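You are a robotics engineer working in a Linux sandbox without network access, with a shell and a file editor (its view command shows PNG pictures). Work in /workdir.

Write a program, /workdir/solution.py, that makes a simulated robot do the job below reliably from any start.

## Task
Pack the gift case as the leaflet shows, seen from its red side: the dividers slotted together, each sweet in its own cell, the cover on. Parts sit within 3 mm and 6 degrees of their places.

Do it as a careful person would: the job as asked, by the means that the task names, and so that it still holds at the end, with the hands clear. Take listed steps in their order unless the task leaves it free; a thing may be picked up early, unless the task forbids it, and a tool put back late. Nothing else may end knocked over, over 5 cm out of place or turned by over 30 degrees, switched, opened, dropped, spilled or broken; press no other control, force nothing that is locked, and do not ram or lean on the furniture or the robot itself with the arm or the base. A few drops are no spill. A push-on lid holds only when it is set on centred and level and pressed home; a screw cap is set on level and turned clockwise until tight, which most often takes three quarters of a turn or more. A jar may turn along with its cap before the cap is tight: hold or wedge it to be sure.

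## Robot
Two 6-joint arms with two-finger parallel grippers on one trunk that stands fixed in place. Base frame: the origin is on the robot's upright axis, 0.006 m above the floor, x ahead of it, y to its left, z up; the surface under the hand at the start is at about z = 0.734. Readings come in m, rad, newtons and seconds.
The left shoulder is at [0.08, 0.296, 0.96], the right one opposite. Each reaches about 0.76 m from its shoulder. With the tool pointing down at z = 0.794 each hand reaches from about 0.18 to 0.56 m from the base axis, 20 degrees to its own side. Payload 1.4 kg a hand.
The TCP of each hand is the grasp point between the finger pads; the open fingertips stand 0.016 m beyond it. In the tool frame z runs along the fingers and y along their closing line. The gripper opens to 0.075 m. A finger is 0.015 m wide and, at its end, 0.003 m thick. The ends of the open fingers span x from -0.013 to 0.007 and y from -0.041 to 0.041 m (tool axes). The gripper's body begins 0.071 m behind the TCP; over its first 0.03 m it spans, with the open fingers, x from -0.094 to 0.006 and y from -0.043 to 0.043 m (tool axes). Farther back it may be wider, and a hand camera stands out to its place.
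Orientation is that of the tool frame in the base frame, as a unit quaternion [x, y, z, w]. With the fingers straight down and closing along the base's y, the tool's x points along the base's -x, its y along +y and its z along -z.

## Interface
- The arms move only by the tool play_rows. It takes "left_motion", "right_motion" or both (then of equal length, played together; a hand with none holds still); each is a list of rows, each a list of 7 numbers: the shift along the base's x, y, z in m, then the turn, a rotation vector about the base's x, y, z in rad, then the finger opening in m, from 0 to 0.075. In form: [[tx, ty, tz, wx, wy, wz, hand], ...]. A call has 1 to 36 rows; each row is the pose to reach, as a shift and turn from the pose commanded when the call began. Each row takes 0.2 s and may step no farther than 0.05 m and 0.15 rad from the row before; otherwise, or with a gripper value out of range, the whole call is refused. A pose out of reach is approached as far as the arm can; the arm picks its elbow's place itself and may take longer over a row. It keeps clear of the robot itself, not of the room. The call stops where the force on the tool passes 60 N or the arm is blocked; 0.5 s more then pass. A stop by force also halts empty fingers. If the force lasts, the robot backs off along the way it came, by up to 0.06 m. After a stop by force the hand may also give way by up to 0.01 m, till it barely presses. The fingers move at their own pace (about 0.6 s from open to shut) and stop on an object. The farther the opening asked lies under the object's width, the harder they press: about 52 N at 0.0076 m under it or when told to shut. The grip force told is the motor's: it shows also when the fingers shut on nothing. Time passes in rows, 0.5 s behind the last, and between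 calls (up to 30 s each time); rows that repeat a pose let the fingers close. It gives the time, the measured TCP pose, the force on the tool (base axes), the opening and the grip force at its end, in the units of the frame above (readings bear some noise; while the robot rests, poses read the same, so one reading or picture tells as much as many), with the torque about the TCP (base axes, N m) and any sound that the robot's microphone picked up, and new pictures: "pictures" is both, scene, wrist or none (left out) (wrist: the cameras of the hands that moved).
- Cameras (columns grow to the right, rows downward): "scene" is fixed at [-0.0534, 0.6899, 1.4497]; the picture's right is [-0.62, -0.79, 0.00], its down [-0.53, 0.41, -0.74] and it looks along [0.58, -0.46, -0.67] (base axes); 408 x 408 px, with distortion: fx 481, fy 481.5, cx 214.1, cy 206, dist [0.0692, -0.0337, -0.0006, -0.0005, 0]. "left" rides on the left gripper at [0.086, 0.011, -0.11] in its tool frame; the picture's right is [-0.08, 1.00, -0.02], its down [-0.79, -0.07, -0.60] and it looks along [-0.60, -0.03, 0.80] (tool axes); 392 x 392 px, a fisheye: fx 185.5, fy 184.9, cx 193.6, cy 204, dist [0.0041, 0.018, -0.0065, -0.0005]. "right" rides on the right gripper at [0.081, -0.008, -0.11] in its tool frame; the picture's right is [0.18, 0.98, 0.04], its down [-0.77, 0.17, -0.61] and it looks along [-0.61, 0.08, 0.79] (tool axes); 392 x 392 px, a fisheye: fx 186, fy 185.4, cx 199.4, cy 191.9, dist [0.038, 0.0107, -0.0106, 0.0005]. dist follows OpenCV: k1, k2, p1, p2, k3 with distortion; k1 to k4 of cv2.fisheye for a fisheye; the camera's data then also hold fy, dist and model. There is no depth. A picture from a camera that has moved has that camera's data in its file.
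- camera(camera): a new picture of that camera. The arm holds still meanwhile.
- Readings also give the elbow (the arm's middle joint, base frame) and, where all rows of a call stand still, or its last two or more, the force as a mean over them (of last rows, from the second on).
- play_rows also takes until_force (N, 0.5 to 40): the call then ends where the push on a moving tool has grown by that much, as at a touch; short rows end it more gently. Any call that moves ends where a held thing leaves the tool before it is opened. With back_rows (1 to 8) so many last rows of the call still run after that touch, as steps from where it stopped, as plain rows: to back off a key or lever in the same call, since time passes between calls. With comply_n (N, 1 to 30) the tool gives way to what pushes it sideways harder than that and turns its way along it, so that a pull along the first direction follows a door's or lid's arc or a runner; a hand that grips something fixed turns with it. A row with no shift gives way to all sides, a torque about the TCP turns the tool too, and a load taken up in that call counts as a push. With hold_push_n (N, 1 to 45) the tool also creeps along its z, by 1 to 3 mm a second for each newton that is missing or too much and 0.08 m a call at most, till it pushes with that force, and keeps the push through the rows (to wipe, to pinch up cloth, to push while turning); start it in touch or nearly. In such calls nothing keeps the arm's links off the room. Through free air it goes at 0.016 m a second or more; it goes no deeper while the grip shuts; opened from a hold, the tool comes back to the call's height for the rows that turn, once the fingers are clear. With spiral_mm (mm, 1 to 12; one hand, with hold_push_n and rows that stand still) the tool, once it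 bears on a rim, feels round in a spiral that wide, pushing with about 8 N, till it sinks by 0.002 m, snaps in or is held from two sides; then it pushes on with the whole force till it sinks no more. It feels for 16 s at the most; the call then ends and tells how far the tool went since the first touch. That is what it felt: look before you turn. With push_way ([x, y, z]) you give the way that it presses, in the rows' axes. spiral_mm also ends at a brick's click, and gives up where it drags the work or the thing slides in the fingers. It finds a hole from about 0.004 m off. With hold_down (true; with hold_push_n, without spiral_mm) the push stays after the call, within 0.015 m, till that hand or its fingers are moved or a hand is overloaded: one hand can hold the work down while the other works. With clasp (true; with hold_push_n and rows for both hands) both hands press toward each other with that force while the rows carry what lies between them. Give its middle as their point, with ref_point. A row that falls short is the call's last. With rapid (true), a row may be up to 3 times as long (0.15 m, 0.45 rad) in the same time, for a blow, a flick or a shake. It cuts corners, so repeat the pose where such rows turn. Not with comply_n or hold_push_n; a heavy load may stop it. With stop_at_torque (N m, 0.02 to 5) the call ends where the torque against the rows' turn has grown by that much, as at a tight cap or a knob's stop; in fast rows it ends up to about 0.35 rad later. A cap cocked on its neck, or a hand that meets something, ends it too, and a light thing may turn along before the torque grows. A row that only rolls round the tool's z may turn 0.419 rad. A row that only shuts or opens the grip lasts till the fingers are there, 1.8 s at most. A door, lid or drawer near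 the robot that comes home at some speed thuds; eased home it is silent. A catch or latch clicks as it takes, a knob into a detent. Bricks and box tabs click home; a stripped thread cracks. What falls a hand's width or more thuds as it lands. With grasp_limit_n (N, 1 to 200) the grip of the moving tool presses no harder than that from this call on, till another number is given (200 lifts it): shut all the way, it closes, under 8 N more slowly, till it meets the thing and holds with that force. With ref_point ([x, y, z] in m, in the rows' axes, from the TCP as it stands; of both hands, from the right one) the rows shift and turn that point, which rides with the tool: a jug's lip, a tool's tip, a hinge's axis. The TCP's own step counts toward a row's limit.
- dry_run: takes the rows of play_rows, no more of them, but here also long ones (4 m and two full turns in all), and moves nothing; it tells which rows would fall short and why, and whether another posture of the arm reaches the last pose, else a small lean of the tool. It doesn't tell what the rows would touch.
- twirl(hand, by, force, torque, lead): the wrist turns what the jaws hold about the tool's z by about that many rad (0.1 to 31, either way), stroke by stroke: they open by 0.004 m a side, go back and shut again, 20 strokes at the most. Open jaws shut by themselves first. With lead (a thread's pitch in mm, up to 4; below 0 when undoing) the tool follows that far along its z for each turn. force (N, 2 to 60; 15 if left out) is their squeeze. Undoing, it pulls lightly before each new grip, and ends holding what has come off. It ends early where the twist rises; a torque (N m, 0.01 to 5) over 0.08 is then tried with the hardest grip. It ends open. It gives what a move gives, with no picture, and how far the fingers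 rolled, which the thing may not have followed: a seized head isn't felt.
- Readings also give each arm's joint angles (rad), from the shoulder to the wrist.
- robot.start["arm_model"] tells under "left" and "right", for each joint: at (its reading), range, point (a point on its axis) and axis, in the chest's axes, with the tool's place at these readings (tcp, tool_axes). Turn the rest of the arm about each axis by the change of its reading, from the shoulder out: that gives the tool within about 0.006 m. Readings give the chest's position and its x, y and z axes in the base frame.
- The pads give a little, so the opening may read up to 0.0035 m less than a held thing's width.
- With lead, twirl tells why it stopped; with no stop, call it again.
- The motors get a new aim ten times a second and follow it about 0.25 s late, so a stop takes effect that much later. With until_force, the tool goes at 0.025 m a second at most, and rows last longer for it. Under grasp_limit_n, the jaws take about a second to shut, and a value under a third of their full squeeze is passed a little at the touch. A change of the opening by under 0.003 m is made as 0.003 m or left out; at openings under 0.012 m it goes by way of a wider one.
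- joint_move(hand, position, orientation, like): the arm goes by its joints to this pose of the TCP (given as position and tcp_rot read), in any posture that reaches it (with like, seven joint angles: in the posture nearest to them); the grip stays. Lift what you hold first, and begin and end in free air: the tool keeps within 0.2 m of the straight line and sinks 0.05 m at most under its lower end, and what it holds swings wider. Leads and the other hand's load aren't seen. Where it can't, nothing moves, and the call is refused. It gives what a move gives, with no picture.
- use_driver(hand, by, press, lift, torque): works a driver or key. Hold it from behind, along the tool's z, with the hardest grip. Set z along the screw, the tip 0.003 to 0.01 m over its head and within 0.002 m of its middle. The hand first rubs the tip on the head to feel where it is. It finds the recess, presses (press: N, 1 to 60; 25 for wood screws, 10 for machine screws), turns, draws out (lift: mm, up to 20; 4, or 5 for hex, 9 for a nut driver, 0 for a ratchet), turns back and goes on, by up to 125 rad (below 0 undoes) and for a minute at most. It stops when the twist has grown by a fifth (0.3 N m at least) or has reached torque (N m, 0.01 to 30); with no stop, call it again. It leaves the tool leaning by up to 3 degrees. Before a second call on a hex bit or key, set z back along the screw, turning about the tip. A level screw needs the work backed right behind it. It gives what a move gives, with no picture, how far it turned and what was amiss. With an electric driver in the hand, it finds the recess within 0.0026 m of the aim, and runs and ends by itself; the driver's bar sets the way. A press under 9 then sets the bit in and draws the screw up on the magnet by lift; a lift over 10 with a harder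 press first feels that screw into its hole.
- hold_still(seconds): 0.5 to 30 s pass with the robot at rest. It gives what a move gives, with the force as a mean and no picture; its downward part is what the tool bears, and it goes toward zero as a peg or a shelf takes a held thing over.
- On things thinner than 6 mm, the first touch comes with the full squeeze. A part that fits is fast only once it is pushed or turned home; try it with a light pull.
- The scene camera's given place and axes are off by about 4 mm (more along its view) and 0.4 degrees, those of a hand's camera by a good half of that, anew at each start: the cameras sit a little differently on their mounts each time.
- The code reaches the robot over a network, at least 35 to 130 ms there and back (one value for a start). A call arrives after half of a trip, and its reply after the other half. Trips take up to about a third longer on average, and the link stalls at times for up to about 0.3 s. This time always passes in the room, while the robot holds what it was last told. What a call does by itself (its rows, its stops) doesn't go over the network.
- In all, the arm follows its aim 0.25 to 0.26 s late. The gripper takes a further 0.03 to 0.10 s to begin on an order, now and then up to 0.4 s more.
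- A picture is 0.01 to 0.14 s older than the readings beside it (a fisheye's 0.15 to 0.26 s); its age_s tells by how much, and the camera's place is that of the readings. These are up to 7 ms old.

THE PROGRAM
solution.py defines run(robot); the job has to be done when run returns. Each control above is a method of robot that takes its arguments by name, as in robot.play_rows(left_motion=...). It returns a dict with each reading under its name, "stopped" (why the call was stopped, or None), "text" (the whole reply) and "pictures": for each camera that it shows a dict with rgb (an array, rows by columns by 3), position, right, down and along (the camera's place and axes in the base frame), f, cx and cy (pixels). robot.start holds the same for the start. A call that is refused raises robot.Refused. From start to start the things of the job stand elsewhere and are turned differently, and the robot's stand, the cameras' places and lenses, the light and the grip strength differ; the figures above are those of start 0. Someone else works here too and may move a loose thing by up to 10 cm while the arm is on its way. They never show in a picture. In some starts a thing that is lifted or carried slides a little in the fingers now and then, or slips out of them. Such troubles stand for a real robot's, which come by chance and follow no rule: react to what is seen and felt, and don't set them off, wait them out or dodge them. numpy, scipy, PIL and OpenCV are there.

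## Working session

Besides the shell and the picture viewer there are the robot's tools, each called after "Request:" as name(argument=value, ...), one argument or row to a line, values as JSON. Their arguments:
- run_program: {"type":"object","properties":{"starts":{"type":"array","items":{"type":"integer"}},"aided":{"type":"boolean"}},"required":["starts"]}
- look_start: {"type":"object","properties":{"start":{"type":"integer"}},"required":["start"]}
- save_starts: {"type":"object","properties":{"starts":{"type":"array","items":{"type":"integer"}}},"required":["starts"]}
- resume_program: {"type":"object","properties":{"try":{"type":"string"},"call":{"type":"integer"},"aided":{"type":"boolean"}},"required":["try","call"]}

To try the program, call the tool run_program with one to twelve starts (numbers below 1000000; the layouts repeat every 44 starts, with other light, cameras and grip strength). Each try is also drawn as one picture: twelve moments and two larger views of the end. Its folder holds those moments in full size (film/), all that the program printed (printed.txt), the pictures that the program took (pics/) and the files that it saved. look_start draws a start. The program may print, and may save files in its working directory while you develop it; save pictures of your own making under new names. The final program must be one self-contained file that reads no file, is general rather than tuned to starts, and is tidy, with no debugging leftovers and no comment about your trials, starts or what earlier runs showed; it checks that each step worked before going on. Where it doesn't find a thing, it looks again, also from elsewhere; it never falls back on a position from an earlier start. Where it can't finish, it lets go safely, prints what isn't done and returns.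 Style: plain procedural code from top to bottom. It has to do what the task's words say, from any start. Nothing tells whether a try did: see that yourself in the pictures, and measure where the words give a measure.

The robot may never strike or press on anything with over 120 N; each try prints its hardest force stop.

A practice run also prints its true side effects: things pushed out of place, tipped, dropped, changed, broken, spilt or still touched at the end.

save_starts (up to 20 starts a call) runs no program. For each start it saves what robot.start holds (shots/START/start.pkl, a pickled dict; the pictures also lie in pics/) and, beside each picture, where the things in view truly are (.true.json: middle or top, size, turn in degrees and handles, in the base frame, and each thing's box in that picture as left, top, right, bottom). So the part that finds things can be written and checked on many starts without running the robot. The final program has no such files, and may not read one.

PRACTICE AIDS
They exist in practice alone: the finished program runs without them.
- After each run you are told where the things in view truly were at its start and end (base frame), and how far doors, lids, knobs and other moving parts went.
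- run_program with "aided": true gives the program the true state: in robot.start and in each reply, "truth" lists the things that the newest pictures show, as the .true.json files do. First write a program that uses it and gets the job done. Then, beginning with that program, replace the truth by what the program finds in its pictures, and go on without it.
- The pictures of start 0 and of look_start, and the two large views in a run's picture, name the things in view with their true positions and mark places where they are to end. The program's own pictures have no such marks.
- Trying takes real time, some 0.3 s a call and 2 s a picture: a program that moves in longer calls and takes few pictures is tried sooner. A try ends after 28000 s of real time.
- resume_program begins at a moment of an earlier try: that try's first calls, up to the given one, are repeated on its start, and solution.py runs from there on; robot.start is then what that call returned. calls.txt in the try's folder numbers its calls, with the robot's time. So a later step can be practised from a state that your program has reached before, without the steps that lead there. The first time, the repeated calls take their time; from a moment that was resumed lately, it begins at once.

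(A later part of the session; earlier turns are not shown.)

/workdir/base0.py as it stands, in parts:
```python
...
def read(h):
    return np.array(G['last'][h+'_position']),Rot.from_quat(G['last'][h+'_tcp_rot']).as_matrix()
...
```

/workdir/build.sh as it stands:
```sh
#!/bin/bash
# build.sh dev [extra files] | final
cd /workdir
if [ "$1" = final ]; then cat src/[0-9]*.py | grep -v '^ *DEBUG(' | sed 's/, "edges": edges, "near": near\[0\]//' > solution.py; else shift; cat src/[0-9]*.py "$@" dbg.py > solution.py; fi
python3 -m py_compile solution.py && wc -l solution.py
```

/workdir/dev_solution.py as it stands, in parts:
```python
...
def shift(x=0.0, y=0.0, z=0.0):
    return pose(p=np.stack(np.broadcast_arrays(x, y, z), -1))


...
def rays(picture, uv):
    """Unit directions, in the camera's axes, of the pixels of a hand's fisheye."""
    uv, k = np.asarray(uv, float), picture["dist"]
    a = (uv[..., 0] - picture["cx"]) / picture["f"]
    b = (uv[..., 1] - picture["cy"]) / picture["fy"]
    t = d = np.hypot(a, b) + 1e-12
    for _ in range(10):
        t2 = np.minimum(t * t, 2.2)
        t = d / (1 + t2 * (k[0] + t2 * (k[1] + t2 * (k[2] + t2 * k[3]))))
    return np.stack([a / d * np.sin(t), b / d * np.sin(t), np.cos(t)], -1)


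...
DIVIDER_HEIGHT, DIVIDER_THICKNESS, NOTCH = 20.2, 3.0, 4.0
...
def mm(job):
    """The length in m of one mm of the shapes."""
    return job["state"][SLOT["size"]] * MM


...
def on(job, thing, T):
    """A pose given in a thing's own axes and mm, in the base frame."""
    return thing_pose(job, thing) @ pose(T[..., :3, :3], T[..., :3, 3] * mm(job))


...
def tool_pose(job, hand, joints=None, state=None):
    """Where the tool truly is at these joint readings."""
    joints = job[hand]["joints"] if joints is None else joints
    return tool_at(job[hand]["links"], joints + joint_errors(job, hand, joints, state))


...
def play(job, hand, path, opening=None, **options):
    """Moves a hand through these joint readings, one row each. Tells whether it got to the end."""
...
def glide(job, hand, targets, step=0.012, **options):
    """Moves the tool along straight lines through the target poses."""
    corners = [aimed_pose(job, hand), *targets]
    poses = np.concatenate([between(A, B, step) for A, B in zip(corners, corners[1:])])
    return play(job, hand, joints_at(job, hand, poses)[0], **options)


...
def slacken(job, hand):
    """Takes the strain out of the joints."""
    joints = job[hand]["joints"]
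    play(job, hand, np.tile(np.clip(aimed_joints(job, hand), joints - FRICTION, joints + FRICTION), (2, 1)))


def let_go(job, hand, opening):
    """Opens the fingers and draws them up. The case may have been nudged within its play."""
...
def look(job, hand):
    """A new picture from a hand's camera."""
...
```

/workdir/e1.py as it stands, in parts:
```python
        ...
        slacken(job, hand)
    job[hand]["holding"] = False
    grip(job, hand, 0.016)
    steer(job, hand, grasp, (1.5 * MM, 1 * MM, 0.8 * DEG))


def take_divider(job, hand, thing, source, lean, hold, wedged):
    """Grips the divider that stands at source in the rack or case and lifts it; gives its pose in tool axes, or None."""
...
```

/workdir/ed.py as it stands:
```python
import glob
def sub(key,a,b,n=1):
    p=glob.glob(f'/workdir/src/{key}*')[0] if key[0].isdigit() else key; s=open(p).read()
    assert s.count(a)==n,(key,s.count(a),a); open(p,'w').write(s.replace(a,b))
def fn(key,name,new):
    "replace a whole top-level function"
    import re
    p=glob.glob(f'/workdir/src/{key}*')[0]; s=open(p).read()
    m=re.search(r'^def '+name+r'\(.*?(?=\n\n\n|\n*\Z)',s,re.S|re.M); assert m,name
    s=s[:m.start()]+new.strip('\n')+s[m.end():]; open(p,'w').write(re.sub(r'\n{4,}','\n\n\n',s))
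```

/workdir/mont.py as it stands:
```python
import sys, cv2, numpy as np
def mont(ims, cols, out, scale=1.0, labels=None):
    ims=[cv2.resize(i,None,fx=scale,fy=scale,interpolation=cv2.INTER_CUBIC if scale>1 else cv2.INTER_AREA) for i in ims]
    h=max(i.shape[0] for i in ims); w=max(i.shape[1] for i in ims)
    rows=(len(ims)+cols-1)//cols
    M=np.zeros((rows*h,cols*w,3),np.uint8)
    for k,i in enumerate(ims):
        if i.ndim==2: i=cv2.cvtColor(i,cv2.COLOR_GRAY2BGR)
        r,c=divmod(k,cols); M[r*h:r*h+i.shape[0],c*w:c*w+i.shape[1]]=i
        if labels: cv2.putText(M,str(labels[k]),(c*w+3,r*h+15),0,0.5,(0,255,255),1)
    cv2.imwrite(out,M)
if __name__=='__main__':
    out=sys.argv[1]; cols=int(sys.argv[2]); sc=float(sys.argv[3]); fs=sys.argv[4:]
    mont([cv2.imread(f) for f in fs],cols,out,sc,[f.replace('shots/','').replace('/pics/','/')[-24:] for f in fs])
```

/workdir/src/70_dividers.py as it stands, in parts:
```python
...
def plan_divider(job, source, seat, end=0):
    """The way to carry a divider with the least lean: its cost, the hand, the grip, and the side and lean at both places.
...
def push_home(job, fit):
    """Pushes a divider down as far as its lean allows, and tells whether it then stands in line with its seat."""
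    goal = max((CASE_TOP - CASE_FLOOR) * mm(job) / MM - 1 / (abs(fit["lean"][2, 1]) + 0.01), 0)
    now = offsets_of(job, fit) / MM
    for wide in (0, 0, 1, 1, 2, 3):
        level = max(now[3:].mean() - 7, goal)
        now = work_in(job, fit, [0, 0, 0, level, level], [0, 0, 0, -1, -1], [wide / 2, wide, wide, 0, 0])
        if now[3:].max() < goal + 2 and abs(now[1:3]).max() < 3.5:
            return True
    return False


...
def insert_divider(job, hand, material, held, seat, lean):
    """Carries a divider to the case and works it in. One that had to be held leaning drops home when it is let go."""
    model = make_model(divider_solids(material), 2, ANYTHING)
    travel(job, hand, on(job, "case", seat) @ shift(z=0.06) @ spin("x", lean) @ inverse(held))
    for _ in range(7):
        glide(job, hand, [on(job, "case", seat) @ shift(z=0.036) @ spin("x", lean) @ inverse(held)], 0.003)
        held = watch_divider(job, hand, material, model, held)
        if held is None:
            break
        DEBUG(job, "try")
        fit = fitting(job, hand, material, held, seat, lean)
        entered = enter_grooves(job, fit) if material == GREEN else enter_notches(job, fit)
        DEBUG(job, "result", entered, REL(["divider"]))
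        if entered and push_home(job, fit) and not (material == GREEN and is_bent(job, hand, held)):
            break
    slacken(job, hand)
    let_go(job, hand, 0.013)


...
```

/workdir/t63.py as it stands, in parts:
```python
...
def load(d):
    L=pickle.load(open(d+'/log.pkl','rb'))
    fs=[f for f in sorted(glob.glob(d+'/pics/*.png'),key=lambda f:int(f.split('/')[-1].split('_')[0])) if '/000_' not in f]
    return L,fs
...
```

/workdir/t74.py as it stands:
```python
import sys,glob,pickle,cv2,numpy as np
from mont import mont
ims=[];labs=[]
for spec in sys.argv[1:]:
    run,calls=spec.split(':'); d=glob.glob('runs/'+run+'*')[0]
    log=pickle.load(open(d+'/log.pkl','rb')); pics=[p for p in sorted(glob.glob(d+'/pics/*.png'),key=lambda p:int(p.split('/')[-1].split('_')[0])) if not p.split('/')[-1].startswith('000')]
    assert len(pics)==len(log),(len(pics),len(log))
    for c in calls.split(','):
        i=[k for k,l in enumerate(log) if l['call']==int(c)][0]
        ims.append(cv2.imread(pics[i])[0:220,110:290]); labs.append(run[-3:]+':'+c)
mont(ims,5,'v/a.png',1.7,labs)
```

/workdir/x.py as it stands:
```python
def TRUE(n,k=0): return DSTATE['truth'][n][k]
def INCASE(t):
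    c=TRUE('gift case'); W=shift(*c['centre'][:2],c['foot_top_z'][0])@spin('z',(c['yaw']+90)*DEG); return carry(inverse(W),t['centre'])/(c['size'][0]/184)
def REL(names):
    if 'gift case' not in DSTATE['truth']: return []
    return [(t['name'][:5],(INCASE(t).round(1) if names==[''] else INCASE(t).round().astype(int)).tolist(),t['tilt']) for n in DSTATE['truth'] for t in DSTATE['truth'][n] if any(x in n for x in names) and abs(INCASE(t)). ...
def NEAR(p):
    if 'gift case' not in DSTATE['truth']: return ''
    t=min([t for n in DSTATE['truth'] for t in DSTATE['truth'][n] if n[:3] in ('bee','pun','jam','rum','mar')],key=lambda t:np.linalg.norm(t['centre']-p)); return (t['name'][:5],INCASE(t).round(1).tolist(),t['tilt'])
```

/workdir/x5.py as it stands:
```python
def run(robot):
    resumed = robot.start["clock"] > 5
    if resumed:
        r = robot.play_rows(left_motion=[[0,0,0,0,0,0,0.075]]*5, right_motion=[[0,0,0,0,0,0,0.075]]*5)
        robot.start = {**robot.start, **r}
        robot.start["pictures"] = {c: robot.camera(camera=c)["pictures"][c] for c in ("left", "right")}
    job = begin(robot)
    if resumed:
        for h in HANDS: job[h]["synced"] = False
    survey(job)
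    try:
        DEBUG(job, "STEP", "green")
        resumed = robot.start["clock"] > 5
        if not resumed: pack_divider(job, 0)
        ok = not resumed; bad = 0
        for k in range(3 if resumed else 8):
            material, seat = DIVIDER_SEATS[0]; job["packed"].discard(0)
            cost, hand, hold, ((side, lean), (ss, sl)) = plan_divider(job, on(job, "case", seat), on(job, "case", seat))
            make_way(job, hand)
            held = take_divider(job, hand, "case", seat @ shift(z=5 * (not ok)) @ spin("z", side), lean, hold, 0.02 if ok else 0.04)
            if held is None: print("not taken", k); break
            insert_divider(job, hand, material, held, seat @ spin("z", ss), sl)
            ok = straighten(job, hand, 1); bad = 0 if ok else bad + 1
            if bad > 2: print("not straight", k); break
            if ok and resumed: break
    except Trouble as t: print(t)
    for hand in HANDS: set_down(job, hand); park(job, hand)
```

```bash
cd /workdir && sed -n '/^\[22[2-9]\]\|^\[23[0-3]\]/p' runs/075_start256/dbg.txt | cut -c1-170; echo; sed -n '/^\[14[4-9]\]\|^\[15[0-3]\]/p' runs/075_start442/dbg.txt | cut -c1-170; sed -i 's/\[0:220,110:290\]/[0:300,60:330]/; s/mont(ims,5,.v\/a.png.,1.7/mont(ims,4,"v\/a.png",1.45/' t74.py; python3 t74.py 075_start256:227,233 075_start442:148,153 075_start36:59,65 075_start256:62 075_start442:117
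```

```text
[222]   mv r steer<enter_grooves [612.2 -17.6 794.5] lag [ 0.9 -0.8 -0.4] [ -1   7 -13   6   3  -2] F [0.7, 0.4, 0.3] w 0.0022 59.2 
[222] now [-4.48 -0.04 -0.15 14.86 25.98]
[223]   mv r work_in<enter_grooves [614.4 -10.4 795.8] lag [ 1.5 -4.4 -2.8] [-6  4 -1  2  6  0] F [2.1, 0.2, 0.0] w 0.0022 59 
[223] now [ 0.    0.    0.   15.06 25.56] [0.  1.8 0.6 0.  0. ] 0.01686 [ 3.63 -0.95 -1.7  19.42 26.65]
[224]   mv r work_in<enter_grooves [609.8  -9.2 785. ] lag [ 2.6 -1.1  2. ] [-2 -1 -4 -4  4 -5] F [-8.2, -4.3, 1.0] w 0.0022 59.1 
[224]   off [ 0.5   0.    0.   15.06 17.56] [0.  0.  1.8 0.  0. ] 0.01686 [ 5.19  5.2   2.85 12.98 15.11]
[225]   mv r work_in<enter_grooves [612.4 -11.3 785.9] lag [-0.3  0.6  1.7] [  0  18 -45  33  -3  -7] F [-1.1, -0.3, 0.1] w 0.0022 58.6 
[225] now [ 0.5   0.    0.   15.06 17.56] [0.  0.  1.8 0.  0. ] -0.2248 [ 3.37  1.91  0.33 13.83 15.95]
[225] result True [('green', [27, 1, 33], 14)]
[226]   mv r work_in<push_home [612.2 -14.2 783.1] lag [ 4.4  8.1 11.1] [  6 -11  -3 -22 -14   3] F [1.3, 2.1, 0.7] w 0.0022 58.4 
[226] now [ 0.    0.    0.   16.31 16.31] [0. 0. 0. 0. 0.] -0.2248 [ 0.55 -0.06  0.29 11.72 13.15]
[227] kink [-0.53 -0.68] 0.679
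[228]   mv r slacken<insert_divider [612.6 -14.1 784.2] lag [2.3 4.7 8.4] [  5   3 -34  15  -5   0] F [-2.2, -0.4, 0.8] w 0.0022 58.9 
[229]   mv r grip<let_go [608.3 -15.5 775.6] lag [-1.2  2.5 -0.7] [  3  -6  18 -16  -4   0] F [0.3, 0.2, -0.7] w 0.0132 0.2 
[230]   mv r glide<rise [608.4 -15.9 822.2] lag [-0.4 -0.3 -3.4] [ -1  16 -22  13  -2  -4] F [0.6, 0.3, -0.2] w 0.0132 0.1 
[231]   mv r travel<park [ 254.  -451.5 1000.5] lag [ 2.9 -0.9  0.4] [ 0  3 -6 -5 -5  3] F [1.8, 0.2, 0.7] w 0.0132 0.1 
[232]   mv l travel<look_at [596.   45.8 828. ] lag [1.4 1.5 0.4] [-3  2 -4  1  3 -1] F [6.9, -1.9, -0.2] w 0.0751 0 
[233]   fit case 0.91 451 [ 0.17 -0.15 -2.39 -0.1  -0.16  0.11]
[233] ends [25.08 41.27  2.07] [('green', [4, -2, 16], 0)]
[233] plan left 43.4 [-61.31   0.    23.61   0.   145.01   0.  ] [180.  14. 180.  14.]

[144]   mv l work_in<enter_grooves [605.1  76.7 791.7] lag [ 1.2 -5.7  1.1] [  5  -3  15 -34 -18   0] F [1.7, -2.3, -0.9] w 0.0023 49.9 
[144]   off [ 0.    0.    0.   14.63 25.75] [0.  1.8 0.6 0.  0. ] 0.02343 [ 2.34 -2.11 -2.69 11.86 22.95]
[145]   mv l work_in<enter_grooves [604.5  77.  793.4] lag [ 2.5 -5.2  3.5] [  5  -4   6 -25 -13   3] F [-1.1, 0.0, 0.1] w 0.0023 50.1 
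[145] now [ 0.    0.    0.   14.63 25.75] [0.  1.8 0.6 0.  0. ] 0.1674 [ 2.72 -1.27 -2.11 13.65 24.35]
[146]   mv l work_in<enter_grooves [604.3  77.1 789.1] lag [ 5.4 -6.6  7. ] [  4 -10   8 -38 -19   7] F [1.2, -1.8, 1.1] w 0.0023 50.3 
[146] now [ 0.5   0.    0.   14.63 17.75] [0.  0.  1.8 0.  0. ] 0.1674 [ 4.21 -1.04 -2.39 10.76 11.98]
[146] result True [('green', [28, 1, 28], 6)]
[147]   mv l work_in<push_home [603.   74.5 788. ] lag [ 8.3 -3.3 12.8] [ -4 -15  -2 -27 -23   2] F [0.7, -0.5, 0.4] w 0.0023 50.5 
[147] now [ 0.    0.    0.   12.02 12.02] [0. 0. 0. 0. 0.] 0.1674 [1.97 0.4  0.34 9.94 9.38]
[148] kink [0.09 0.24] 0.244
[149]   mv l slacken<insert_divider [603.3  74.4 787.8] lag [ 4.3 -0.1  6. ] [ -3  -4 -10  -3  -6   2] F [-0.6, 0.9, 0.0] w 0.0023 50.3 
[150]   mv l grip<let_go [600.4  74.8 782.9] lag [1.4 0.5 0.8] [ -2  -6  11 -13  -1   3] F [0.1, -0.4, -1.0] w 0.0133 0.2 
[151]   mv l glide<rise [599.5  75.  828.6] lag [-0.3  1.5 -4.2] [ -3   2  13 -11  -1  -2] F [0.6, -0.5, -0.5] w 0.0133 0.1 
[152]   mv l travel<look_at [577.5  21.7 832.4] lag [-0.2  1.7 -2.8] [-5  7 -6  7 -7  4] F [-0.9, 0.9, 0.3] w 0.0133 0.1 
[153]   fit case 0.59 421 [-0.29  0.45  0.78 -0.07  0.06  0.04]
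[153] ends [11.83  1.9  23.4 ] [('green', [28, -1, 27], 8)]
[153] plan right 40.55 [  58.07    0.     25.71   -0.   -160.01   -0.  ] [180.  13. 180.  13.]
```

View /workdir/v/a.png

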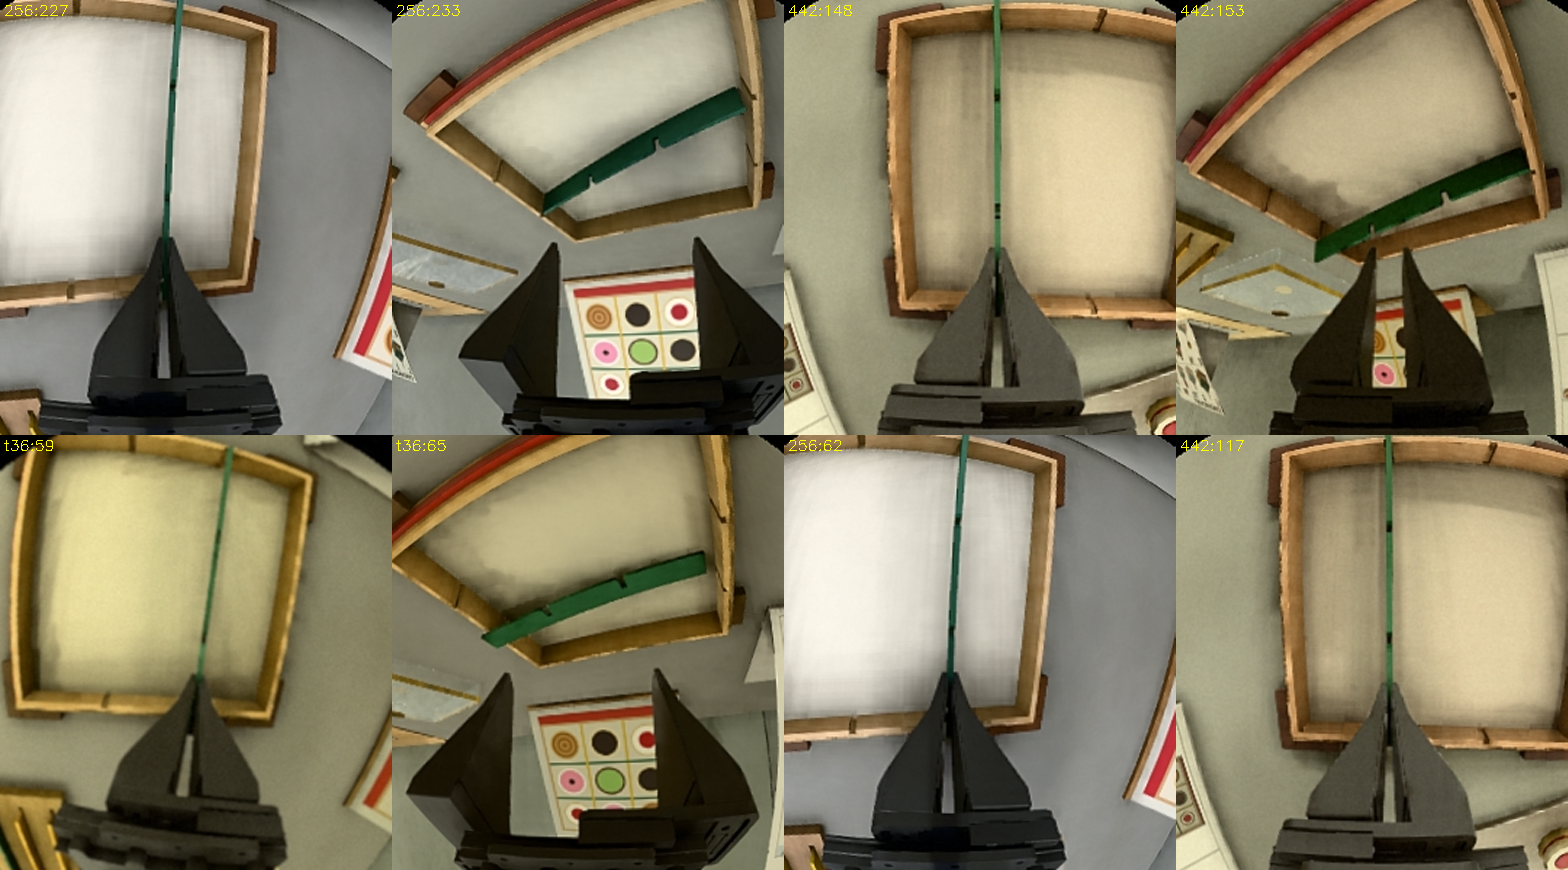

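```bash
cd /workdir && cat > mk6.py <<'E'
import sys,pickle,base64,glob
d=glob.glob('runs/'+sys.argv[1]+'*')[0]
l=[l for l in pickle.load(open(d+'/log.pkl','rb')) if l['call']==int(sys.argv[2])][0]
open('x6.py','w').write(f'''
import pickle, base64
def run(robot):
    job = pickle.loads(base64.b64decode({base64.b64encode(pickle.dumps(l["job"]))!r})); job["robot"] = robot; hand = {l["view"]["hand"]!r}
    def tell(what):
        look(job, hand); print(what, (tool_pose(job, hand)[:3, 3] * 1000).round(1), job[hand]["width"], job[hand]["squeeze"], [(t["centre"], t["yaw"], t["tilt"]) for t in DSTATE["truth"]["green divider"] if t["centre"][0] > 0.56])
    tell("start")
'''+''.join(f'    {x}; tell({x!r})\n' for x in sys.argv[3:]))
E
sed -n 226,230p runs/075_start256/calls.txt; sed -n 147,150p runs/075_start442/calls.txt
python3 mk6.py 075_start256 227 'slacken(job, hand)' 'grip(job, hand, 0.013)' 'rise(job, hand, 0.05)' && ./build.sh dev x.py x6.py
```

```text
226 558.4 s play_rows
227 558.4 s camera
228 559.6 s play_rows
229 561.2 s play_rows
230 563.8 s play_rows
147 336.6 s play_rows
148 336.6 s camera
149 337.8 s play_rows
150 339.6 s play_rows
2032 solution.py
```

Request:
resume_program(
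  try="075_start256",
  call=227,
  aided=true,
)

```text
start 256: the program ran to its end; ended at 570 s after 12 calls; force stops 0; side effects: none; picture: runs/076_start256/film.png
truly, at the start (base frame, m): green divider middle [0.414, -0.208, 0.752], turned -93.0 degrees; gold divider middle [0.472, -0.212, 0.752], turned -93.0 degrees; green divider middle [0.443, -0.21, 0.752], turned -93.0 degrees; gold divider middle [0.501, -0.213, 0.752], turned -93.0 degrees; beehive sweet middle [0.532, 0.439, 0.755], turned 33.0 degrees; punch cake middle [0.64, 0.411, 0.753], turned -130.0 degrees; jam biscuit middle [0.471, 0.44, 0.751], turned 179.0 degrees; rum ball middle [0.636, 0.33, 0.754], turned 112.0 degrees; marzipan dome middle [0.454, 0.296, 0.754], turned -180.0 degrees; punch cake middle [0.559, 0.256, 0.753], turned -107.0 degrees; jam biscuit middle [0.458, 0.362, 0.751], turned -166.0 degrees; rum ball middle [0.615, 0.247, 0.754], turned -63.0 degrees; beehive sweet middle [0.547, 0.334, 0.755], turned 171.0 degrees; clear cover middle [0.653, -0.279, 0.759], turned -76.0 degrees; divider rack middle [0.457, -0.211, 0.742], turned -93.0 degrees; gift case middle [0.598, 0.049, 0.749], turned -94.0 degrees
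truly, at the end (base frame, m): green divider middle [0.624, 0.047, 0.751], turned 86.0 degrees; gold divider middle [0.472, -0.211, 0.752], turned -93.0 degrees; green divider middle [0.442, -0.21, 0.752], turned -93.0 degrees; gold divider middle [0.501, -0.213, 0.752], turned -93.0 degrees; beehive sweet middle [0.532, 0.439, 0.755], turned 33.0 degrees; punch cake middle [0.64, 0.411, 0.753], turned -130.0 degrees; jam biscuit middle [0.471, 0.44, 0.751], turned 179.0 degrees; rum ball middle [0.636, 0.33, 0.754], turned 112.0 degrees; marzipan dome middle [0.454, 0.296, 0.754], turned -180.0 degrees; punch cake middle [0.559, 0.256, 0.753], turned -107.0 degrees; jam biscuit middle [0.458, 0.362, 0.751], turned -166.0 degrees; rum ball middle [0.615, 0.247, 0.754], turned -63.0 degrees; beehive sweet middle [0.547, 0.334, 0.755], turned 171.0 degrees; clear cover middle [0.653, -0.279, 0.759], turned -76.0 degrees; gift case middle [0.597, 0.049, 0.749], turned -94.0 degrees; divider rack middle [0.457, -0.211, 0.742], turned -93.0 degrees
start [612.2 -14.2 783.1] 0.0022 58.4 [([0.622, 0.047, 0.767], 86.0, 15)]
slacken(job, hand) [612.4 -14.1 783.2] 0.0022 59.2 [([0.622, 0.047, 0.767], 86.0, 14)]
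grip(job, hand, 0.013) [610.7 -14.7 780.7] 0.0132 0.0 [([0.624, 0.047, 0.751], 86.0, 0)]
rise(job, hand, 0.05) [612.7 -14.7 834.3] 0.0132 0.0 [([0.624, 0.047, 0.751], 86.0, 0)]
```

```bash
cd /workdir && python3 mk6.py 075_start256 227 'play(job, hand, np.tile(job[hand]["joints"], (2, 1)))' 'play(job, hand, np.tile(job[hand]["joints"], (2, 1)))' 'grip(job, hand, 0, 2, grasp_limit_n=15)' 'grip(job, hand, 0, 2, grasp_limit_n=4)' 'grip(job, hand, 0, 2, grasp_limit_n=1)' 'grip(job, hand, 0.004)' 'grip(job, hand, 0.007)' 'grip(job, hand, 0.013)' 'rise(job, hand, 0.05)' && ./build.sh dev x.py x6.py
```

```text
2038 solution.py
```

Request:
resume_program(
  try="075_start256",
  call=227,
  aided=true,
)

```text
start 256: the program ran to its end; ended at 581 s after 24 calls; force stops 0; side effects: none; picture: runs/077_start256/film.png
truly, at the start (base frame, m): green divider middle [0.414, -0.208, 0.752], turned -93.0 degrees; gold divider middle [0.472, -0.212, 0.752], turned -93.0 degrees; green divider middle [0.443, -0.21, 0.752], turned -93.0 degrees; gold divider middle [0.501, -0.213, 0.752], turned -93.0 degrees; beehive sweet middle [0.532, 0.439, 0.755], turned 33.0 degrees; punch cake middle [0.64, 0.411, 0.753], turned -130.0 degrees; jam biscuit middle [0.471, 0.44, 0.751], turned 179.0 degrees; rum ball middle [0.636, 0.33, 0.754], turned 112.0 degrees; marzipan dome middle [0.454, 0.296, 0.754], turned -180.0 degrees; punch cake middle [0.559, 0.256, 0.753], turned -107.0 degrees; jam biscuit middle [0.458, 0.362, 0.751], turned -166.0 degrees; rum ball middle [0.615, 0.247, 0.754], turned -63.0 degrees; beehive sweet middle [0.547, 0.334, 0.755], turned 171.0 degrees; clear cover middle [0.653, -0.279, 0.759], turned -76.0 degrees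; divider rack middle [0.457, -0.211, 0.742], turned -93.0 degrees; gift case middle [0.598, 0.049, 0.749], turned -94.0 degrees
truly, at the end (base frame, m): green divider middle [0.624, 0.048, 0.751], turned 86.0 degrees; gold divider middle [0.472, -0.211, 0.752], turned -93.0 degrees; green divider middle [0.442, -0.21, 0.752], turned -93.0 degrees; gold divider middle [0.501, -0.213, 0.752], turned -93.0 degrees; beehive sweet middle [0.532, 0.439, 0.755], turned 33.0 degrees; punch cake middle [0.64, 0.411, 0.753], turned -130.0 degrees; jam biscuit middle [0.471, 0.44, 0.751], turned 179.0 degrees; rum ball middle [0.636, 0.33, 0.754], turned 112.0 degrees; marzipan dome middle [0.454, 0.296, 0.754], turned -180.0 degrees; punch cake middle [0.559, 0.256, 0.753], turned -107.0 degrees; jam biscuit middle [0.458, 0.362, 0.751], turned -166.0 degrees; rum ball middle [0.615, 0.247, 0.754], turned -63.0 degrees; beehive sweet middle [0.547, 0.334, 0.755], turned 171.0 degrees; clear cover middle [0.653, -0.279, 0.759], turned -76.0 degrees; gift case middle [0.597, 0.05, 0.749], turned -94.0 degrees; divider rack middle [0.457, -0.211, 0.742], turned -93.0 degrees
start [612.2 -14.2 783.1] 0.0022 58.4 [([0.622, 0.047, 0.767], 86.0, 15)]
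play(job, hand, np.tile(job[hand]["joints"], (2, 1))) [612.8 -14.  783.8] 0.0022 58.9 [([0.623, 0.048, 0.767], 86.0, 14)]
play(job, hand, np.tile(job[hand]["joints"], (2, 1))) [613.6 -13.9 784.6] 0.0022 59.2 [([0.623, 0.048, 0.767], 86.0, 14)]
grip(job, hand, 0, 2, grasp_limit_n=15) [613.8 -13.6 783.4] 0.0024 18.5 [([0.623, 0.048, 0.767], 87.0, 15)]
grip(job, hand, 0, 2, grasp_limit_n=4) [614.6 -13.3 784.2] 0.0027 7.4 [([0.623, 0.048, 0.767], 87.0, 14)]
grip(job, hand, 0, 2, grasp_limit_n=1) [614.5 -13.3 784.8] 0.0027 6.1 [([0.623, 0.048, 0.768], 87.0, 14)]
grip(job, hand, 0.004) [614.9 -13.2 785.1] 0.0032 0.1 [([0.624, 0.048, 0.751], 86.0, 0)]
grip(job, hand, 0.007) [613.1 -13.7 781.6] 0.0065 0.0 [([0.624, 0.048, 0.751], 86.0, 0)]
grip(job, hand, 0.013) [613.2 -13.7 781.8] 0.0135 0.1 [([0.624, 0.048, 0.751], 86.0, 0)]
rise(job, hand, 0.05) [612.  -12.6 827.5] 0.0135 0.2 [([0.624, 0.048, 0.751], 86.0, 0)]
```

```bash
cd /workdir && cat > t78.py <<'E'
import glob,re,sys,numpy as np
np.set_printoptions(precision=1,suppress=True,linewidth=200)
R=[]
for f in sorted(glob.glob('runs/'+sys.argv[1]+'_*/dbg.txt')):
    fresh=False; step=''; now=None; home=False
    for l in open(f):
        if '] STEP' in l: step=l.split()[2][:2]
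        if ' mv ' in l: home='push_home' in l
        m=re.match(r'\[(\d+)\] now \[(.*?)\].*\[(.*?)\]$',l.strip())
        if m and home: now=np.array(m[3].split(),float); goal=float(m[2].split()[3]); fresh=True; c=m[1]
        m=re.match(r'\[(\d+)\] ends \[(.*?)\]',l)
        if m and fresh and step=='gr':
            R.append((f[5:-8],c,goal,now,np.array(m[2].split(),float).max()))
        if m: fresh=False
A=np.array([r[3][0] for r in R]); ok=np.array([r[4]<2.7 for r in R]); G=np.array([r[2] for r in R])
for n,s in (('flat ok',ok&(G<5)),('flat bad',~ok&(G<5)),('lean ok',ok&(G>=5)),('lean bad',~ok&(G>=5))):
    if s.any(): print(n,s.sum(),np.percentile(A[s],[0,5,25,50,75,95,100]))
for r in R:
    if r[2]>14 or abs(r[3][0])>4: print(*r)
E
python3 t78.py '0[567]?'
```

```text
flat ok 184 [-2.6 -1.9 -1.2 -0.7 -0.2  1.1  2.7]
flat bad 47 [-2.3 -1.8  0.1  0.9  1.4  2.3  3.1]
lean ok 125 [-2.9 -2.2 -1.1  0.5  1.4  2.3  3.3]
lean bad 29 [-1.5 -1.  -0.5  0.5  2.   3.9  8.3]
058_start134 151 16.38 [ 1.8  0.1  1.  14.7 13.9] 0.98
064_start183 190 17.12 [ 0.4  1.4  0.2 13.6 15.8] 1.19
064_start183 313 17.14 [ 3.7  0.5 -1.   8.7  7. ] 19.58
067_start139 123 16.51 [ 0.6  1.2  1.4 15.8 14.7] 24.11
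067_start139 216 16.53 [ 2.   1.4  1.3 14.7 14.4] 24.46
069_start442 58 16.6 [ 0.9 -0.7 -0.9 15.9 15. ] 1.54
071_start458 79 12.93 [ 4.1 -1.7 -0.8 14.9 13. ] 12.39
072_start256 80 16.33 [ 1.2 -0.2 -0.9 14.9 14.9] 0.44
072_start256 187 16.39 [ 2.1 -2.1 -1.1 12.5 13.8] 20.91
074_start256 100 16.31 [ 0.8  0.7 -1.8 16.3 16.6] 0.76
074_start256 165 16.35 [-1.  -0.4 -1.8 15.3 16.6] 14.8
075_start2 89 16.4 [ 0.9  0.   0.5 14.8 14.5] 0.77
075_start256 61 16.3 [ 1.3 -0.8 -0.8 13.6 14.1] 0.9
075_start256 226 16.31 [ 0.6 -0.1  0.3 11.7 13.2] 41.27
075_start36 58 16.3 [ 8.3  0.3  0.8 18.1 13.7] 13.06
075_start442 81 16.49 [ 0.5  0.4 -0.3 15.2 14.6] 1.69
```

```bash
cd /workdir && sed "s/step=='gr'/step=='go'/" t78.py > t79.py && python3 t79.py '0[56]?' | head -20; PYTHONPATH=. python3 - <<'E'
from ed import *
sub('70','abs(now[1:3]).max() < 3.5','abs(now[:3]).max() < 3.5')
sub('70','''            break
    slacken(job, hand)
    let_go(job, hand, 0.013)
''','''            break
    job[hand]["holding"] = False
    for opening in (0, 0, (DIVIDER_THICKNESS + 1.3) * mm(job)):
        play(job, hand, np.tile(job[hand]["joints"], (3, 1)), opening)
    let_go(job, hand, 0.013)
''')
sub('70','''One that had to be held leaning drops home when it is let go."""''','''One that had to be held leaning drops home as the grip eases."""''')
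sub('70','''    for _ in range(7):
        glide(job, hand, [on(job, "case", seat) @ shift(z=0.036)''','''    for _ in range(10):
        glide(job, hand, [on(job, "case", seat) @ shift(z=0.036)''')
s=open('x5.py').read()
s=s.replace('''plan_divider(job, on(job, "case", seat), on(job, "case", seat))''','''ONE(job, on(job, "case", seat))''')
s+='''
def ONE(job, T):
    global HANDS
    keep, HANDS = HANDS, ("right",)
    try: return plan_divider(job, T, T)
    finally: HANDS = keep
'''
open('x5.py','w').write(s)
E
./build.sh dev x.py x5.py
```

```text
flat ok 74 [-2.8 -2.1 -0.6  0.1  0.9  2.1  3.1]
flat bad 1 [-1.2 -1.2 -1.2 -1.2 -1.2 -1.2 -1.2]
2057 solution.py
```

Request:
run_program(
  starts=[256,36,442,2],
  aided=true,
)

```text
start 256: the program ran to its end; ended at 1779 s after 750 calls; force stops 0; side effects: none; picture: runs/078_start256/film.png
truly, at the start (base frame, m): green divider middle [0.414, -0.208, 0.752], turned -93.0 degrees; gold divider middle [0.472, -0.212, 0.752], turned -93.0 degrees; green divider middle [0.443, -0.21, 0.752], turned -93.0 degrees; gold divider middle [0.501, -0.213, 0.752], turned -93.0 degrees; beehive sweet middle [0.532, 0.439, 0.755], turned 33.0 degrees; punch cake middle [0.64, 0.411, 0.753], turned -130.0 degrees; jam biscuit middle [0.471, 0.44, 0.751], turned 179.0 degrees; rum ball middle [0.636, 0.33, 0.754], turned 112.0 degrees; marzipan dome middle [0.454, 0.296, 0.754], turned -180.0 degrees; punch cake middle [0.559, 0.256, 0.753], turned -107.0 degrees; jam biscuit middle [0.458, 0.362, 0.751], turned -166.0 degrees; rum ball middle [0.615, 0.247, 0.754], turned -63.0 degrees; beehive sweet middle [0.547, 0.334, 0.755], turned 171.0 degrees; clear cover middle [0.653, -0.279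, 0.759], turned -76.0 degrees; divider rack middle [0.457, -0.211, 0.742], turned -93.0 degrees; gift case middle [0.598, 0.049, 0.749], turned -94.0 degrees
truly, at the end (base frame, m): green divider middle [0.615, 0.036, 0.747], turned 87.0 degrees; gold divider middle [0.472, -0.211, 0.752], turned -93.0 degrees; green divider middle [0.442, -0.21, 0.752], turned -93.0 degrees; gold divider middle [0.501, -0.213, 0.752], turned -93.0 degrees; beehive sweet middle [0.532, 0.439, 0.755], turned 33.0 degrees; punch cake middle [0.64, 0.411, 0.753], turned -130.0 degrees; jam biscuit middle [0.471, 0.44, 0.751], turned 179.0 degrees; rum ball middle [0.636, 0.33, 0.754], turned 112.0 degrees; marzipan dome middle [0.454, 0.296, 0.754], turned -180.0 degrees; punch cake middle [0.559, 0.256, 0.753], turned -107.0 degrees; jam biscuit middle [0.458, 0.362, 0.751], turned -166.0 degrees; rum ball middle [0.615, 0.247, 0.754], turned -63.0 degrees; beehive sweet middle [0.547, 0.334, 0.755], turned 171.0 degrees; clear cover middle [0.653, -0.279, 0.759], turned -76.0 degrees; divider rack middle [0.457, -0.211, 0.742], turned -93.0 degrees; sweets tray middle [0.547, 0.345, 0.74], turned -92.0 degrees
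not taken 2

start 36: the program ran to its end; ended at 862 s after 361 calls; force stops 0; side effects: none; picture: runs/078_start36/film.png
truly, at the start (base frame, m): green divider middle [0.414, -0.208, 0.752], turned -93.0 degrees; gold divider middle [0.472, -0.212, 0.752], turned -93.0 degrees; green divider middle [0.443, -0.21, 0.752], turned -93.0 degrees; gold divider middle [0.501, -0.213, 0.752], turned -93.0 degrees; beehive sweet middle [0.532, 0.439, 0.755], turned 33.0 degrees; punch cake middle [0.64, 0.411, 0.753], turned -130.0 degrees; jam biscuit middle [0.471, 0.44, 0.751], turned 179.0 degrees; rum ball middle [0.636, 0.33, 0.754], turned 112.0 degrees; marzipan dome middle [0.454, 0.296, 0.754], turned -180.0 degrees; punch cake middle [0.559, 0.256, 0.753], turned -107.0 degrees; jam biscuit middle [0.458, 0.362, 0.751], turned -166.0 degrees; rum ball middle [0.615, 0.247, 0.754], turned -63.0 degrees; beehive sweet middle [0.547, 0.334, 0.755], turned 171.0 degrees; clear cover middle [0.653, -0.279, 0.759], turned -76.0 degrees; divider rack middle [0.457, -0.211, 0.742], turned -93.0 degrees; gift case middle [0.598, 0.049, 0.749], turned -94.0 degrees
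truly, at the end (base frame, m): green divider middle [0.58, 0.064, 0.758], turned 77.0 degrees; gold divider middle [0.473, -0.212, 0.752], turned -93.0 degrees; green divider middle [0.443, -0.21, 0.752], turned -93.0 degrees; gold divider middle [0.502, -0.214, 0.752], turned -93.0 degrees; beehive sweet middle [0.532, 0.439, 0.755], turned 33.0 degrees; punch cake middle [0.64, 0.411, 0.753], turned -130.0 degrees; jam biscuit middle [0.471, 0.44, 0.751], turned 179.0 degrees; rum ball middle [0.636, 0.33, 0.754], turned 112.0 degrees; marzipan dome middle [0.454, 0.296, 0.754], turned -180.0 degrees; punch cake middle [0.559, 0.256, 0.753], turned -107.0 degrees; jam biscuit middle [0.458, 0.362, 0.751], turned -166.0 degrees; rum ball middle [0.615, 0.247, 0.754], turned -63.0 degrees; beehive sweet middle [0.547, 0.334, 0.755], turned 171.0 degrees; clear cover middle [0.653, -0.279, 0.759], turned -76.0 degrees; divider rack middle [0.456, -0.211, 0.742], turned -93.0 degrees; sweets tray middle [0.547, 0.345, 0.74], turned -92.0 degrees
not taken 1

start 442: the program ran to its end; ended at 680 s after 305 calls; force stops 0; side effects: none; picture: runs/078_start442/film.png
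truly, at the start (base frame, m): green divider middle [0.507, -0.271, 0.763], turned -82.0 degrees; gold divider middle [0.565, -0.263, 0.763], turned -82.0 degrees; green divider middle [0.536, -0.267, 0.763], turned -82.0 degrees; gold divider middle [0.594, -0.259, 0.763], turned -82.0 degrees; beehive sweet middle [0.478, 0.352, 0.766], turned 151.0 degrees; punch cake middle [0.606, 0.235, 0.765], turned -104.0 degrees; jam biscuit middle [0.545, 0.218, 0.763], turned -140.0 degrees; rum ball middle [0.444, 0.274, 0.766], turned 42.0 degrees; marzipan dome middle [0.402, 0.301, 0.765], turned 70.0 degrees; punch cake middle [0.533, 0.353, 0.765], turned -147.0 degrees; jam biscuit middle [0.46, 0.19, 0.763], turned -79.0 degrees; rum ball middle [0.552, 0.309, 0.766], turned 77.0 degrees; beehive sweet middle [0.511, 0.253, 0.766], turned -147.0 degrees; clear cover middle [0.727, -0.235, 0.771], turned -90.0 degrees; sweets tray middle [0.505, 0.279, 0.751], turned -65.0 degrees; divider rack middle [0.55, -0.265, 0.753], turned -82.0 degrees
truly, at the end (base frame, m): green divider middle [0.614, 0.026, 0.765], turned 94.0 degrees; gold divider middle [0.567, -0.264, 0.763], turned -83.0 degrees; green divider middle [0.538, -0.267, 0.763], turned -83.0 degrees; gold divider middle [0.596, -0.26, 0.763], turned -83.0 degrees; beehive sweet middle [0.478, 0.352, 0.766], turned 151.0 degrees; punch cake middle [0.606, 0.235, 0.765], turned -104.0 degrees; jam biscuit middle [0.545, 0.218, 0.763], turned -140.0 degrees; rum ball middle [0.444, 0.274, 0.766], turned 42.0 degrees; marzipan dome middle [0.402, 0.301, 0.765], turned 70.0 degrees; punch cake middle [0.533, 0.353, 0.765], turned -147.0 degrees; jam biscuit middle [0.46, 0.19, 0.763], turned -79.0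 degrees; rum ball middle [0.552, 0.309, 0.766], turned 77.0 degrees; beehive sweet middle [0.511, 0.253, 0.766], turned -147.0 degrees; clear cover middle [0.727, -0.235, 0.771], turned -90.0 degrees; sweets tray middle [0.505, 0.279, 0.751], turned -65.0 degrees; divider rack middle [0.552, -0.265, 0.753], turned -83.0 degrees
not taken 2

start 2: the program ran to its end; ended at 482 s after 205 calls; force stops 0; side effects: none; picture: runs/078_start2/film.png
truly, at the start (base frame, m): green divider middle [0.507, -0.271, 0.763], turned -82.0 degrees; gold divider middle [0.565, -0.263, 0.763], turned -82.0 degrees; green divider middle [0.536, -0.267, 0.763], turned -82.0 degrees; gold divider middle [0.594, -0.259, 0.763], turned -82.0 degrees; beehive sweet middle [0.477, 0.352, 0.766], turned 151.0 degrees; punch cake middle [0.606, 0.236, 0.765], turned -104.0 degrees; jam biscuit middle [0.545, 0.218, 0.763], turned -140.0 degrees; rum ball middle [0.444, 0.274, 0.766], turned 42.0 degrees; marzipan dome middle [0.402, 0.301, 0.765], turned 70.0 degrees; punch cake middle [0.533, 0.353, 0.765], turned -147.0 degrees; jam biscuit middle [0.46, 0.19, 0.763], turned -79.0 degrees; rum ball middle [0.552, 0.309, 0.766], turned 77.0 degrees; beehive sweet middle [0.511, 0.254, 0.766], turned -147.0 degrees; clear cover middle [0.727, -0.235, 0.771], turned -90.0 degrees; sweets tray middle [0.505, 0.279, 0.751], turned -65.0 degrees; divider rack middle [0.551, -0.265, 0.753], turned -82.0 degrees
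truly, at the end (base frame, m): green divider middle [0.612, 0.024, 0.765], turned 93.0 degrees; gold divider middle [0.568, -0.263, 0.763], turned -82.0 degrees; green divider middle [0.539, -0.267, 0.763], turned -82.0 degrees; gold divider middle [0.595, -0.26, 0.763], turned -82.0 degrees; beehive sweet middle [0.477, 0.352, 0.766], turned 151.0 degrees; punch cake middle [0.606, 0.236, 0.765], turned -104.0 degrees; jam biscuit middle [0.545, 0.218, 0.763], turned -140.0 degrees; rum ball middle [0.444, 0.274, 0.766], turned 42.0 degrees; marzipan dome middle [0.402, 0.301, 0.765], turned 70.0 degrees; punch cake middle [0.533, 0.353, 0.765], turned -147.0 degrees; jam biscuit middle [0.46, 0.19, 0.763], turned -79.0 degrees; rum ball middle [0.552, 0.309, 0.766], turned 77.0 degrees; beehive sweet middle [0.511, 0.254, 0.766], turned -147.0 degrees; clear cover middle [0.727, -0.235, 0.771], turned -90.0 degrees; sweets tray middle [0.505, 0.279, 0.751], turned -65.0 degrees; divider rack middle [0.552, -0.265, 0.753], turned -82.0 degrees
not taken 1
```

```bash
cd /workdir; for s in 256 36 442 2; do echo == $s; grep -v " mv \|fit case" runs/078_start$s/dbg.txt | awk '/\] result/{print prev; print; if(/True/) n=1; prev=""; next} n==1{print; n=0; next} /kink|ends|fit held/{print} {prev=$0}' | sed 's/\[ *0\.[^]]*\] \[[^]]*\]//' | cut -c1-90 | awk '/ends/{if($0 !~ /1[56]\], [01]\)/){print; exit}} {print}' | tail -32; done
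```

```text
== 256
[47]   fit held 0.94 82 [-0.58  0.04  0.04 -0.04  0.02 -0.08]
[61] now  -0.292 [ 7.07 -0.47 -0.67 19.84 17.23]
[61] result False [('green', [25, -9, 35], 12)]
[63]   fit held 0.94 82 [ 0.36 -0.05 -0.12 -0.02 -0.03  0.11]
[90] now  -0.36 [ 5.86  1.13  0.34 19.37 20.62]
[90] result False [('green', [26, -4, 37], 13)]
[92]   fit held 0.94 82 [-0.47  0.07 -0.04 -0.05  0.   -0.09]
[108] now  -0.2295 [ 7.38  1.53  1.95 19.47 17.14]
[108] result False [('green', [28, -8, 36], 12)]
[110]   fit held 0.94 82 [-0.2  -0.01  0.04 -0.02  0.01  0.02]
[149] now  -0.154 [ 3.37  1.96  1.29 16.57 19.01]
[149] result False [('green', [27, -1, 35], 12)]
[151]   fit held 0.93 82 [ 0.38 -0.03 -0.05 -0.01 -0.02  0.04]
[161] now  -0.1678 [ 3.89  1.53  1.52 14.13 13.42]
[161] result True [('green', [26, 0, 32], 13)]
[162] now  -0.1678 [ 1.61  0.27 -0.26 15.02 14.02]
[163] kink [0.56 0.71] 0.7122
[171] ends , 0)]
== 36
[62]   fit held 0.99 369 [-0.65  0.14 -0.11  0.24 -0.01  0.06]
[72] now  -0.1589 [ 3.56  1.04  1.02 16.89 15.67]
[72] result True [('green', [27, 0, 32], 13)]
[73] now  -0.1589 [ 2.16  0.05 -0.51 15.93 15.14]
[74] kink [0.14 0.16] 0.1559
[82] ends , 0)]
== 442
[47]   fit held 0.99 74 [-0.69  0.04  0.02 -0.02 -0.   -0.01]
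[67] now  -0.007184 [ 5.26 -0.52 -0.46 14.8  14.71]
[67] result True [('green', [27, -1, 32], 12)]
[68]   off  -0.007184 [ 1.81 -1.76 -2.2  14.74 14.6 ]
[70] kink [ 0.08 -0.03] 0.0832
[77] ends , 0)]
== 2
[47]   fit held 0.99 142 [ 0.27  0.18  0.07 -0.12  0.03  0.08]
[61] now  -0.1922 [ 3.55  0.05 -1.09 19.43 20.72]
[61] result False [('green', [28, -1, 36], 12)]
[63]   fit held 0.99 142 [ 0.07  0.19  0.04 -0.12  0.02 -0.05]
[74] now  -0.1616 [ 3.84  1.41  2.08 14.8  13.44]
[74] result True [('green', [27, -1, 33], 13)]
[75] now  -0.1616 [ 1.16  0.49  0.28 14.79 13.48]
[76] kink [0.4  0.28] 0.397
[83] ends [1.28 0.47 0.74] [('green', [28, -1, 15], 0)]
[85]   fit held 0.85 247 [ 0.27 -0.65 -2.01 -1.38  0.85 -0.69]
[87]   fit held 0.74 281 [-0.82  0.82  1.24 -0.22 -1.28  0.88]
[104]   fit held 0.99 141 [-1.35 -0.14  0.16 -0.03  0.02  0.11]
[113] now  -0.1538 [-0.27  2.08  1.07 17.17 17.06]
[113] result True [('green', [27, 3, 38], 14)]
[114] now  -0.1538 [-1.19  1.8   0.89 16.54 16.47]
[115] kink [0.99 1.63] 1.631
[122] ends [11.42  0.31 19.15] [('green', [17, 4, 22], 90)]
```

```bash
cd /workdir && cat > t80.py <<'E'
import glob,re,sys
for f in sorted(glob.glob('runs/'+sys.argv[1]+'_*/dbg.txt')):
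    print(f); n=0; prev=''; res=''; home=''; kink=''
    for l in open(f):
        l=' '.join(l.split())
        if l.endswith('] try'): n+=1
        if '] result' in l: res=prev.split('[')[-1]+' '+l.split('result')[1]; kink=''
        if re.match(r'\[\d+\] (now|off) ',l): prev=l
        if '] kink' in l: kink=l.split()[-1]
        if '] ends' in l and n:
            print('  ',l.split()[0],'tries',n,res,'home',prev.split('[')[-1],'k',kink,'->',l.split("('green',")[1]); n=0
E
python3 t80.py 078
```

```text
runs/078_start2/dbg.txt
   [83] tries 2  3.84 1.41 2.08 14.8 13.44]  True [('green', [27, -1, 33], 13)] home  1.16 0.49 0.28 14.79 13.48] k 0.397 ->  [28, -1, 15], 0)]
   [122] tries 1 -0.27 2.08 1.07 17.17 17.06]  True [('green', [27, 3, 38], 14)] home -1.19 1.8 0.89 16.54 16.47] k 1.631 ->  [17, 4, 22], 90)]
runs/078_start256/dbg.txt
   [171] tries 5  3.89 1.53 1.52 14.13 13.42]  True [('green', [26, 0, 32], 13)] home  1.61 0.27 -0.26 15.02 14.02] k 0.7122 ->  [28, 0, 16], 0)]
   [395] tries 8  2.39 1.79 1.65 11.65 11.67]  True [('green', [27, 1, 32], 14)] home -0.08 1.15 1.21 10.63 12.09] k 2.214 ->  [28, 1, 16], 0)]
   [726] tries 10 10.22 -0.7 1.94 6.5 16.23]  False [('green', [16, -1, 33], 14)] home 10.22 -0.7 1.94 6.5 16.23] k  ->  [8, -3, 11], 93)]
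runs/078_start36/dbg.txt
   [82] tries 1  3.56 1.04 1.02 16.89 15.67]  True [('green', [27, 0, 32], 13)] home  2.16 0.05 -0.51 15.93 15.14] k 0.1559 ->  [28, 0, 16], 0)]
   [272] tries 8  3.18 -0.26 -0.24 14.45 15.72]  True [('green', [22, 7, 39], 15)] home -1.17 -1.05 -0.17 13.29 14.66] k 2.429 ->  [13, 6, 24], 93)]
runs/078_start442/dbg.txt
   [77] tries 1  5.26 -0.52 -0.46 14.8 14.71]  True [('green', [27, -1, 32], 12)] home  2.25 -1.81 -1.51 14.13 13.49] k 0.0832 ->  [29, -1, 15], 0)]
   [187] tries 4  4.01 1.4 0.73 16.13 18.14]  True [('green', [27, 0, 33], 13)] home  1.54 -0.02 0.01 15.37 16.43] k 0.3922 ->  [28, 0, 15], 0)]
   [220] tries 1  3.95 -0.7 -0.65 16.91 16.77]  True [('green', [27, 3, 37], 12)] home -0.89 0.66 -0.02 15.41 16.28] k 3.514 ->  [16, 7, 22], 90)]
```

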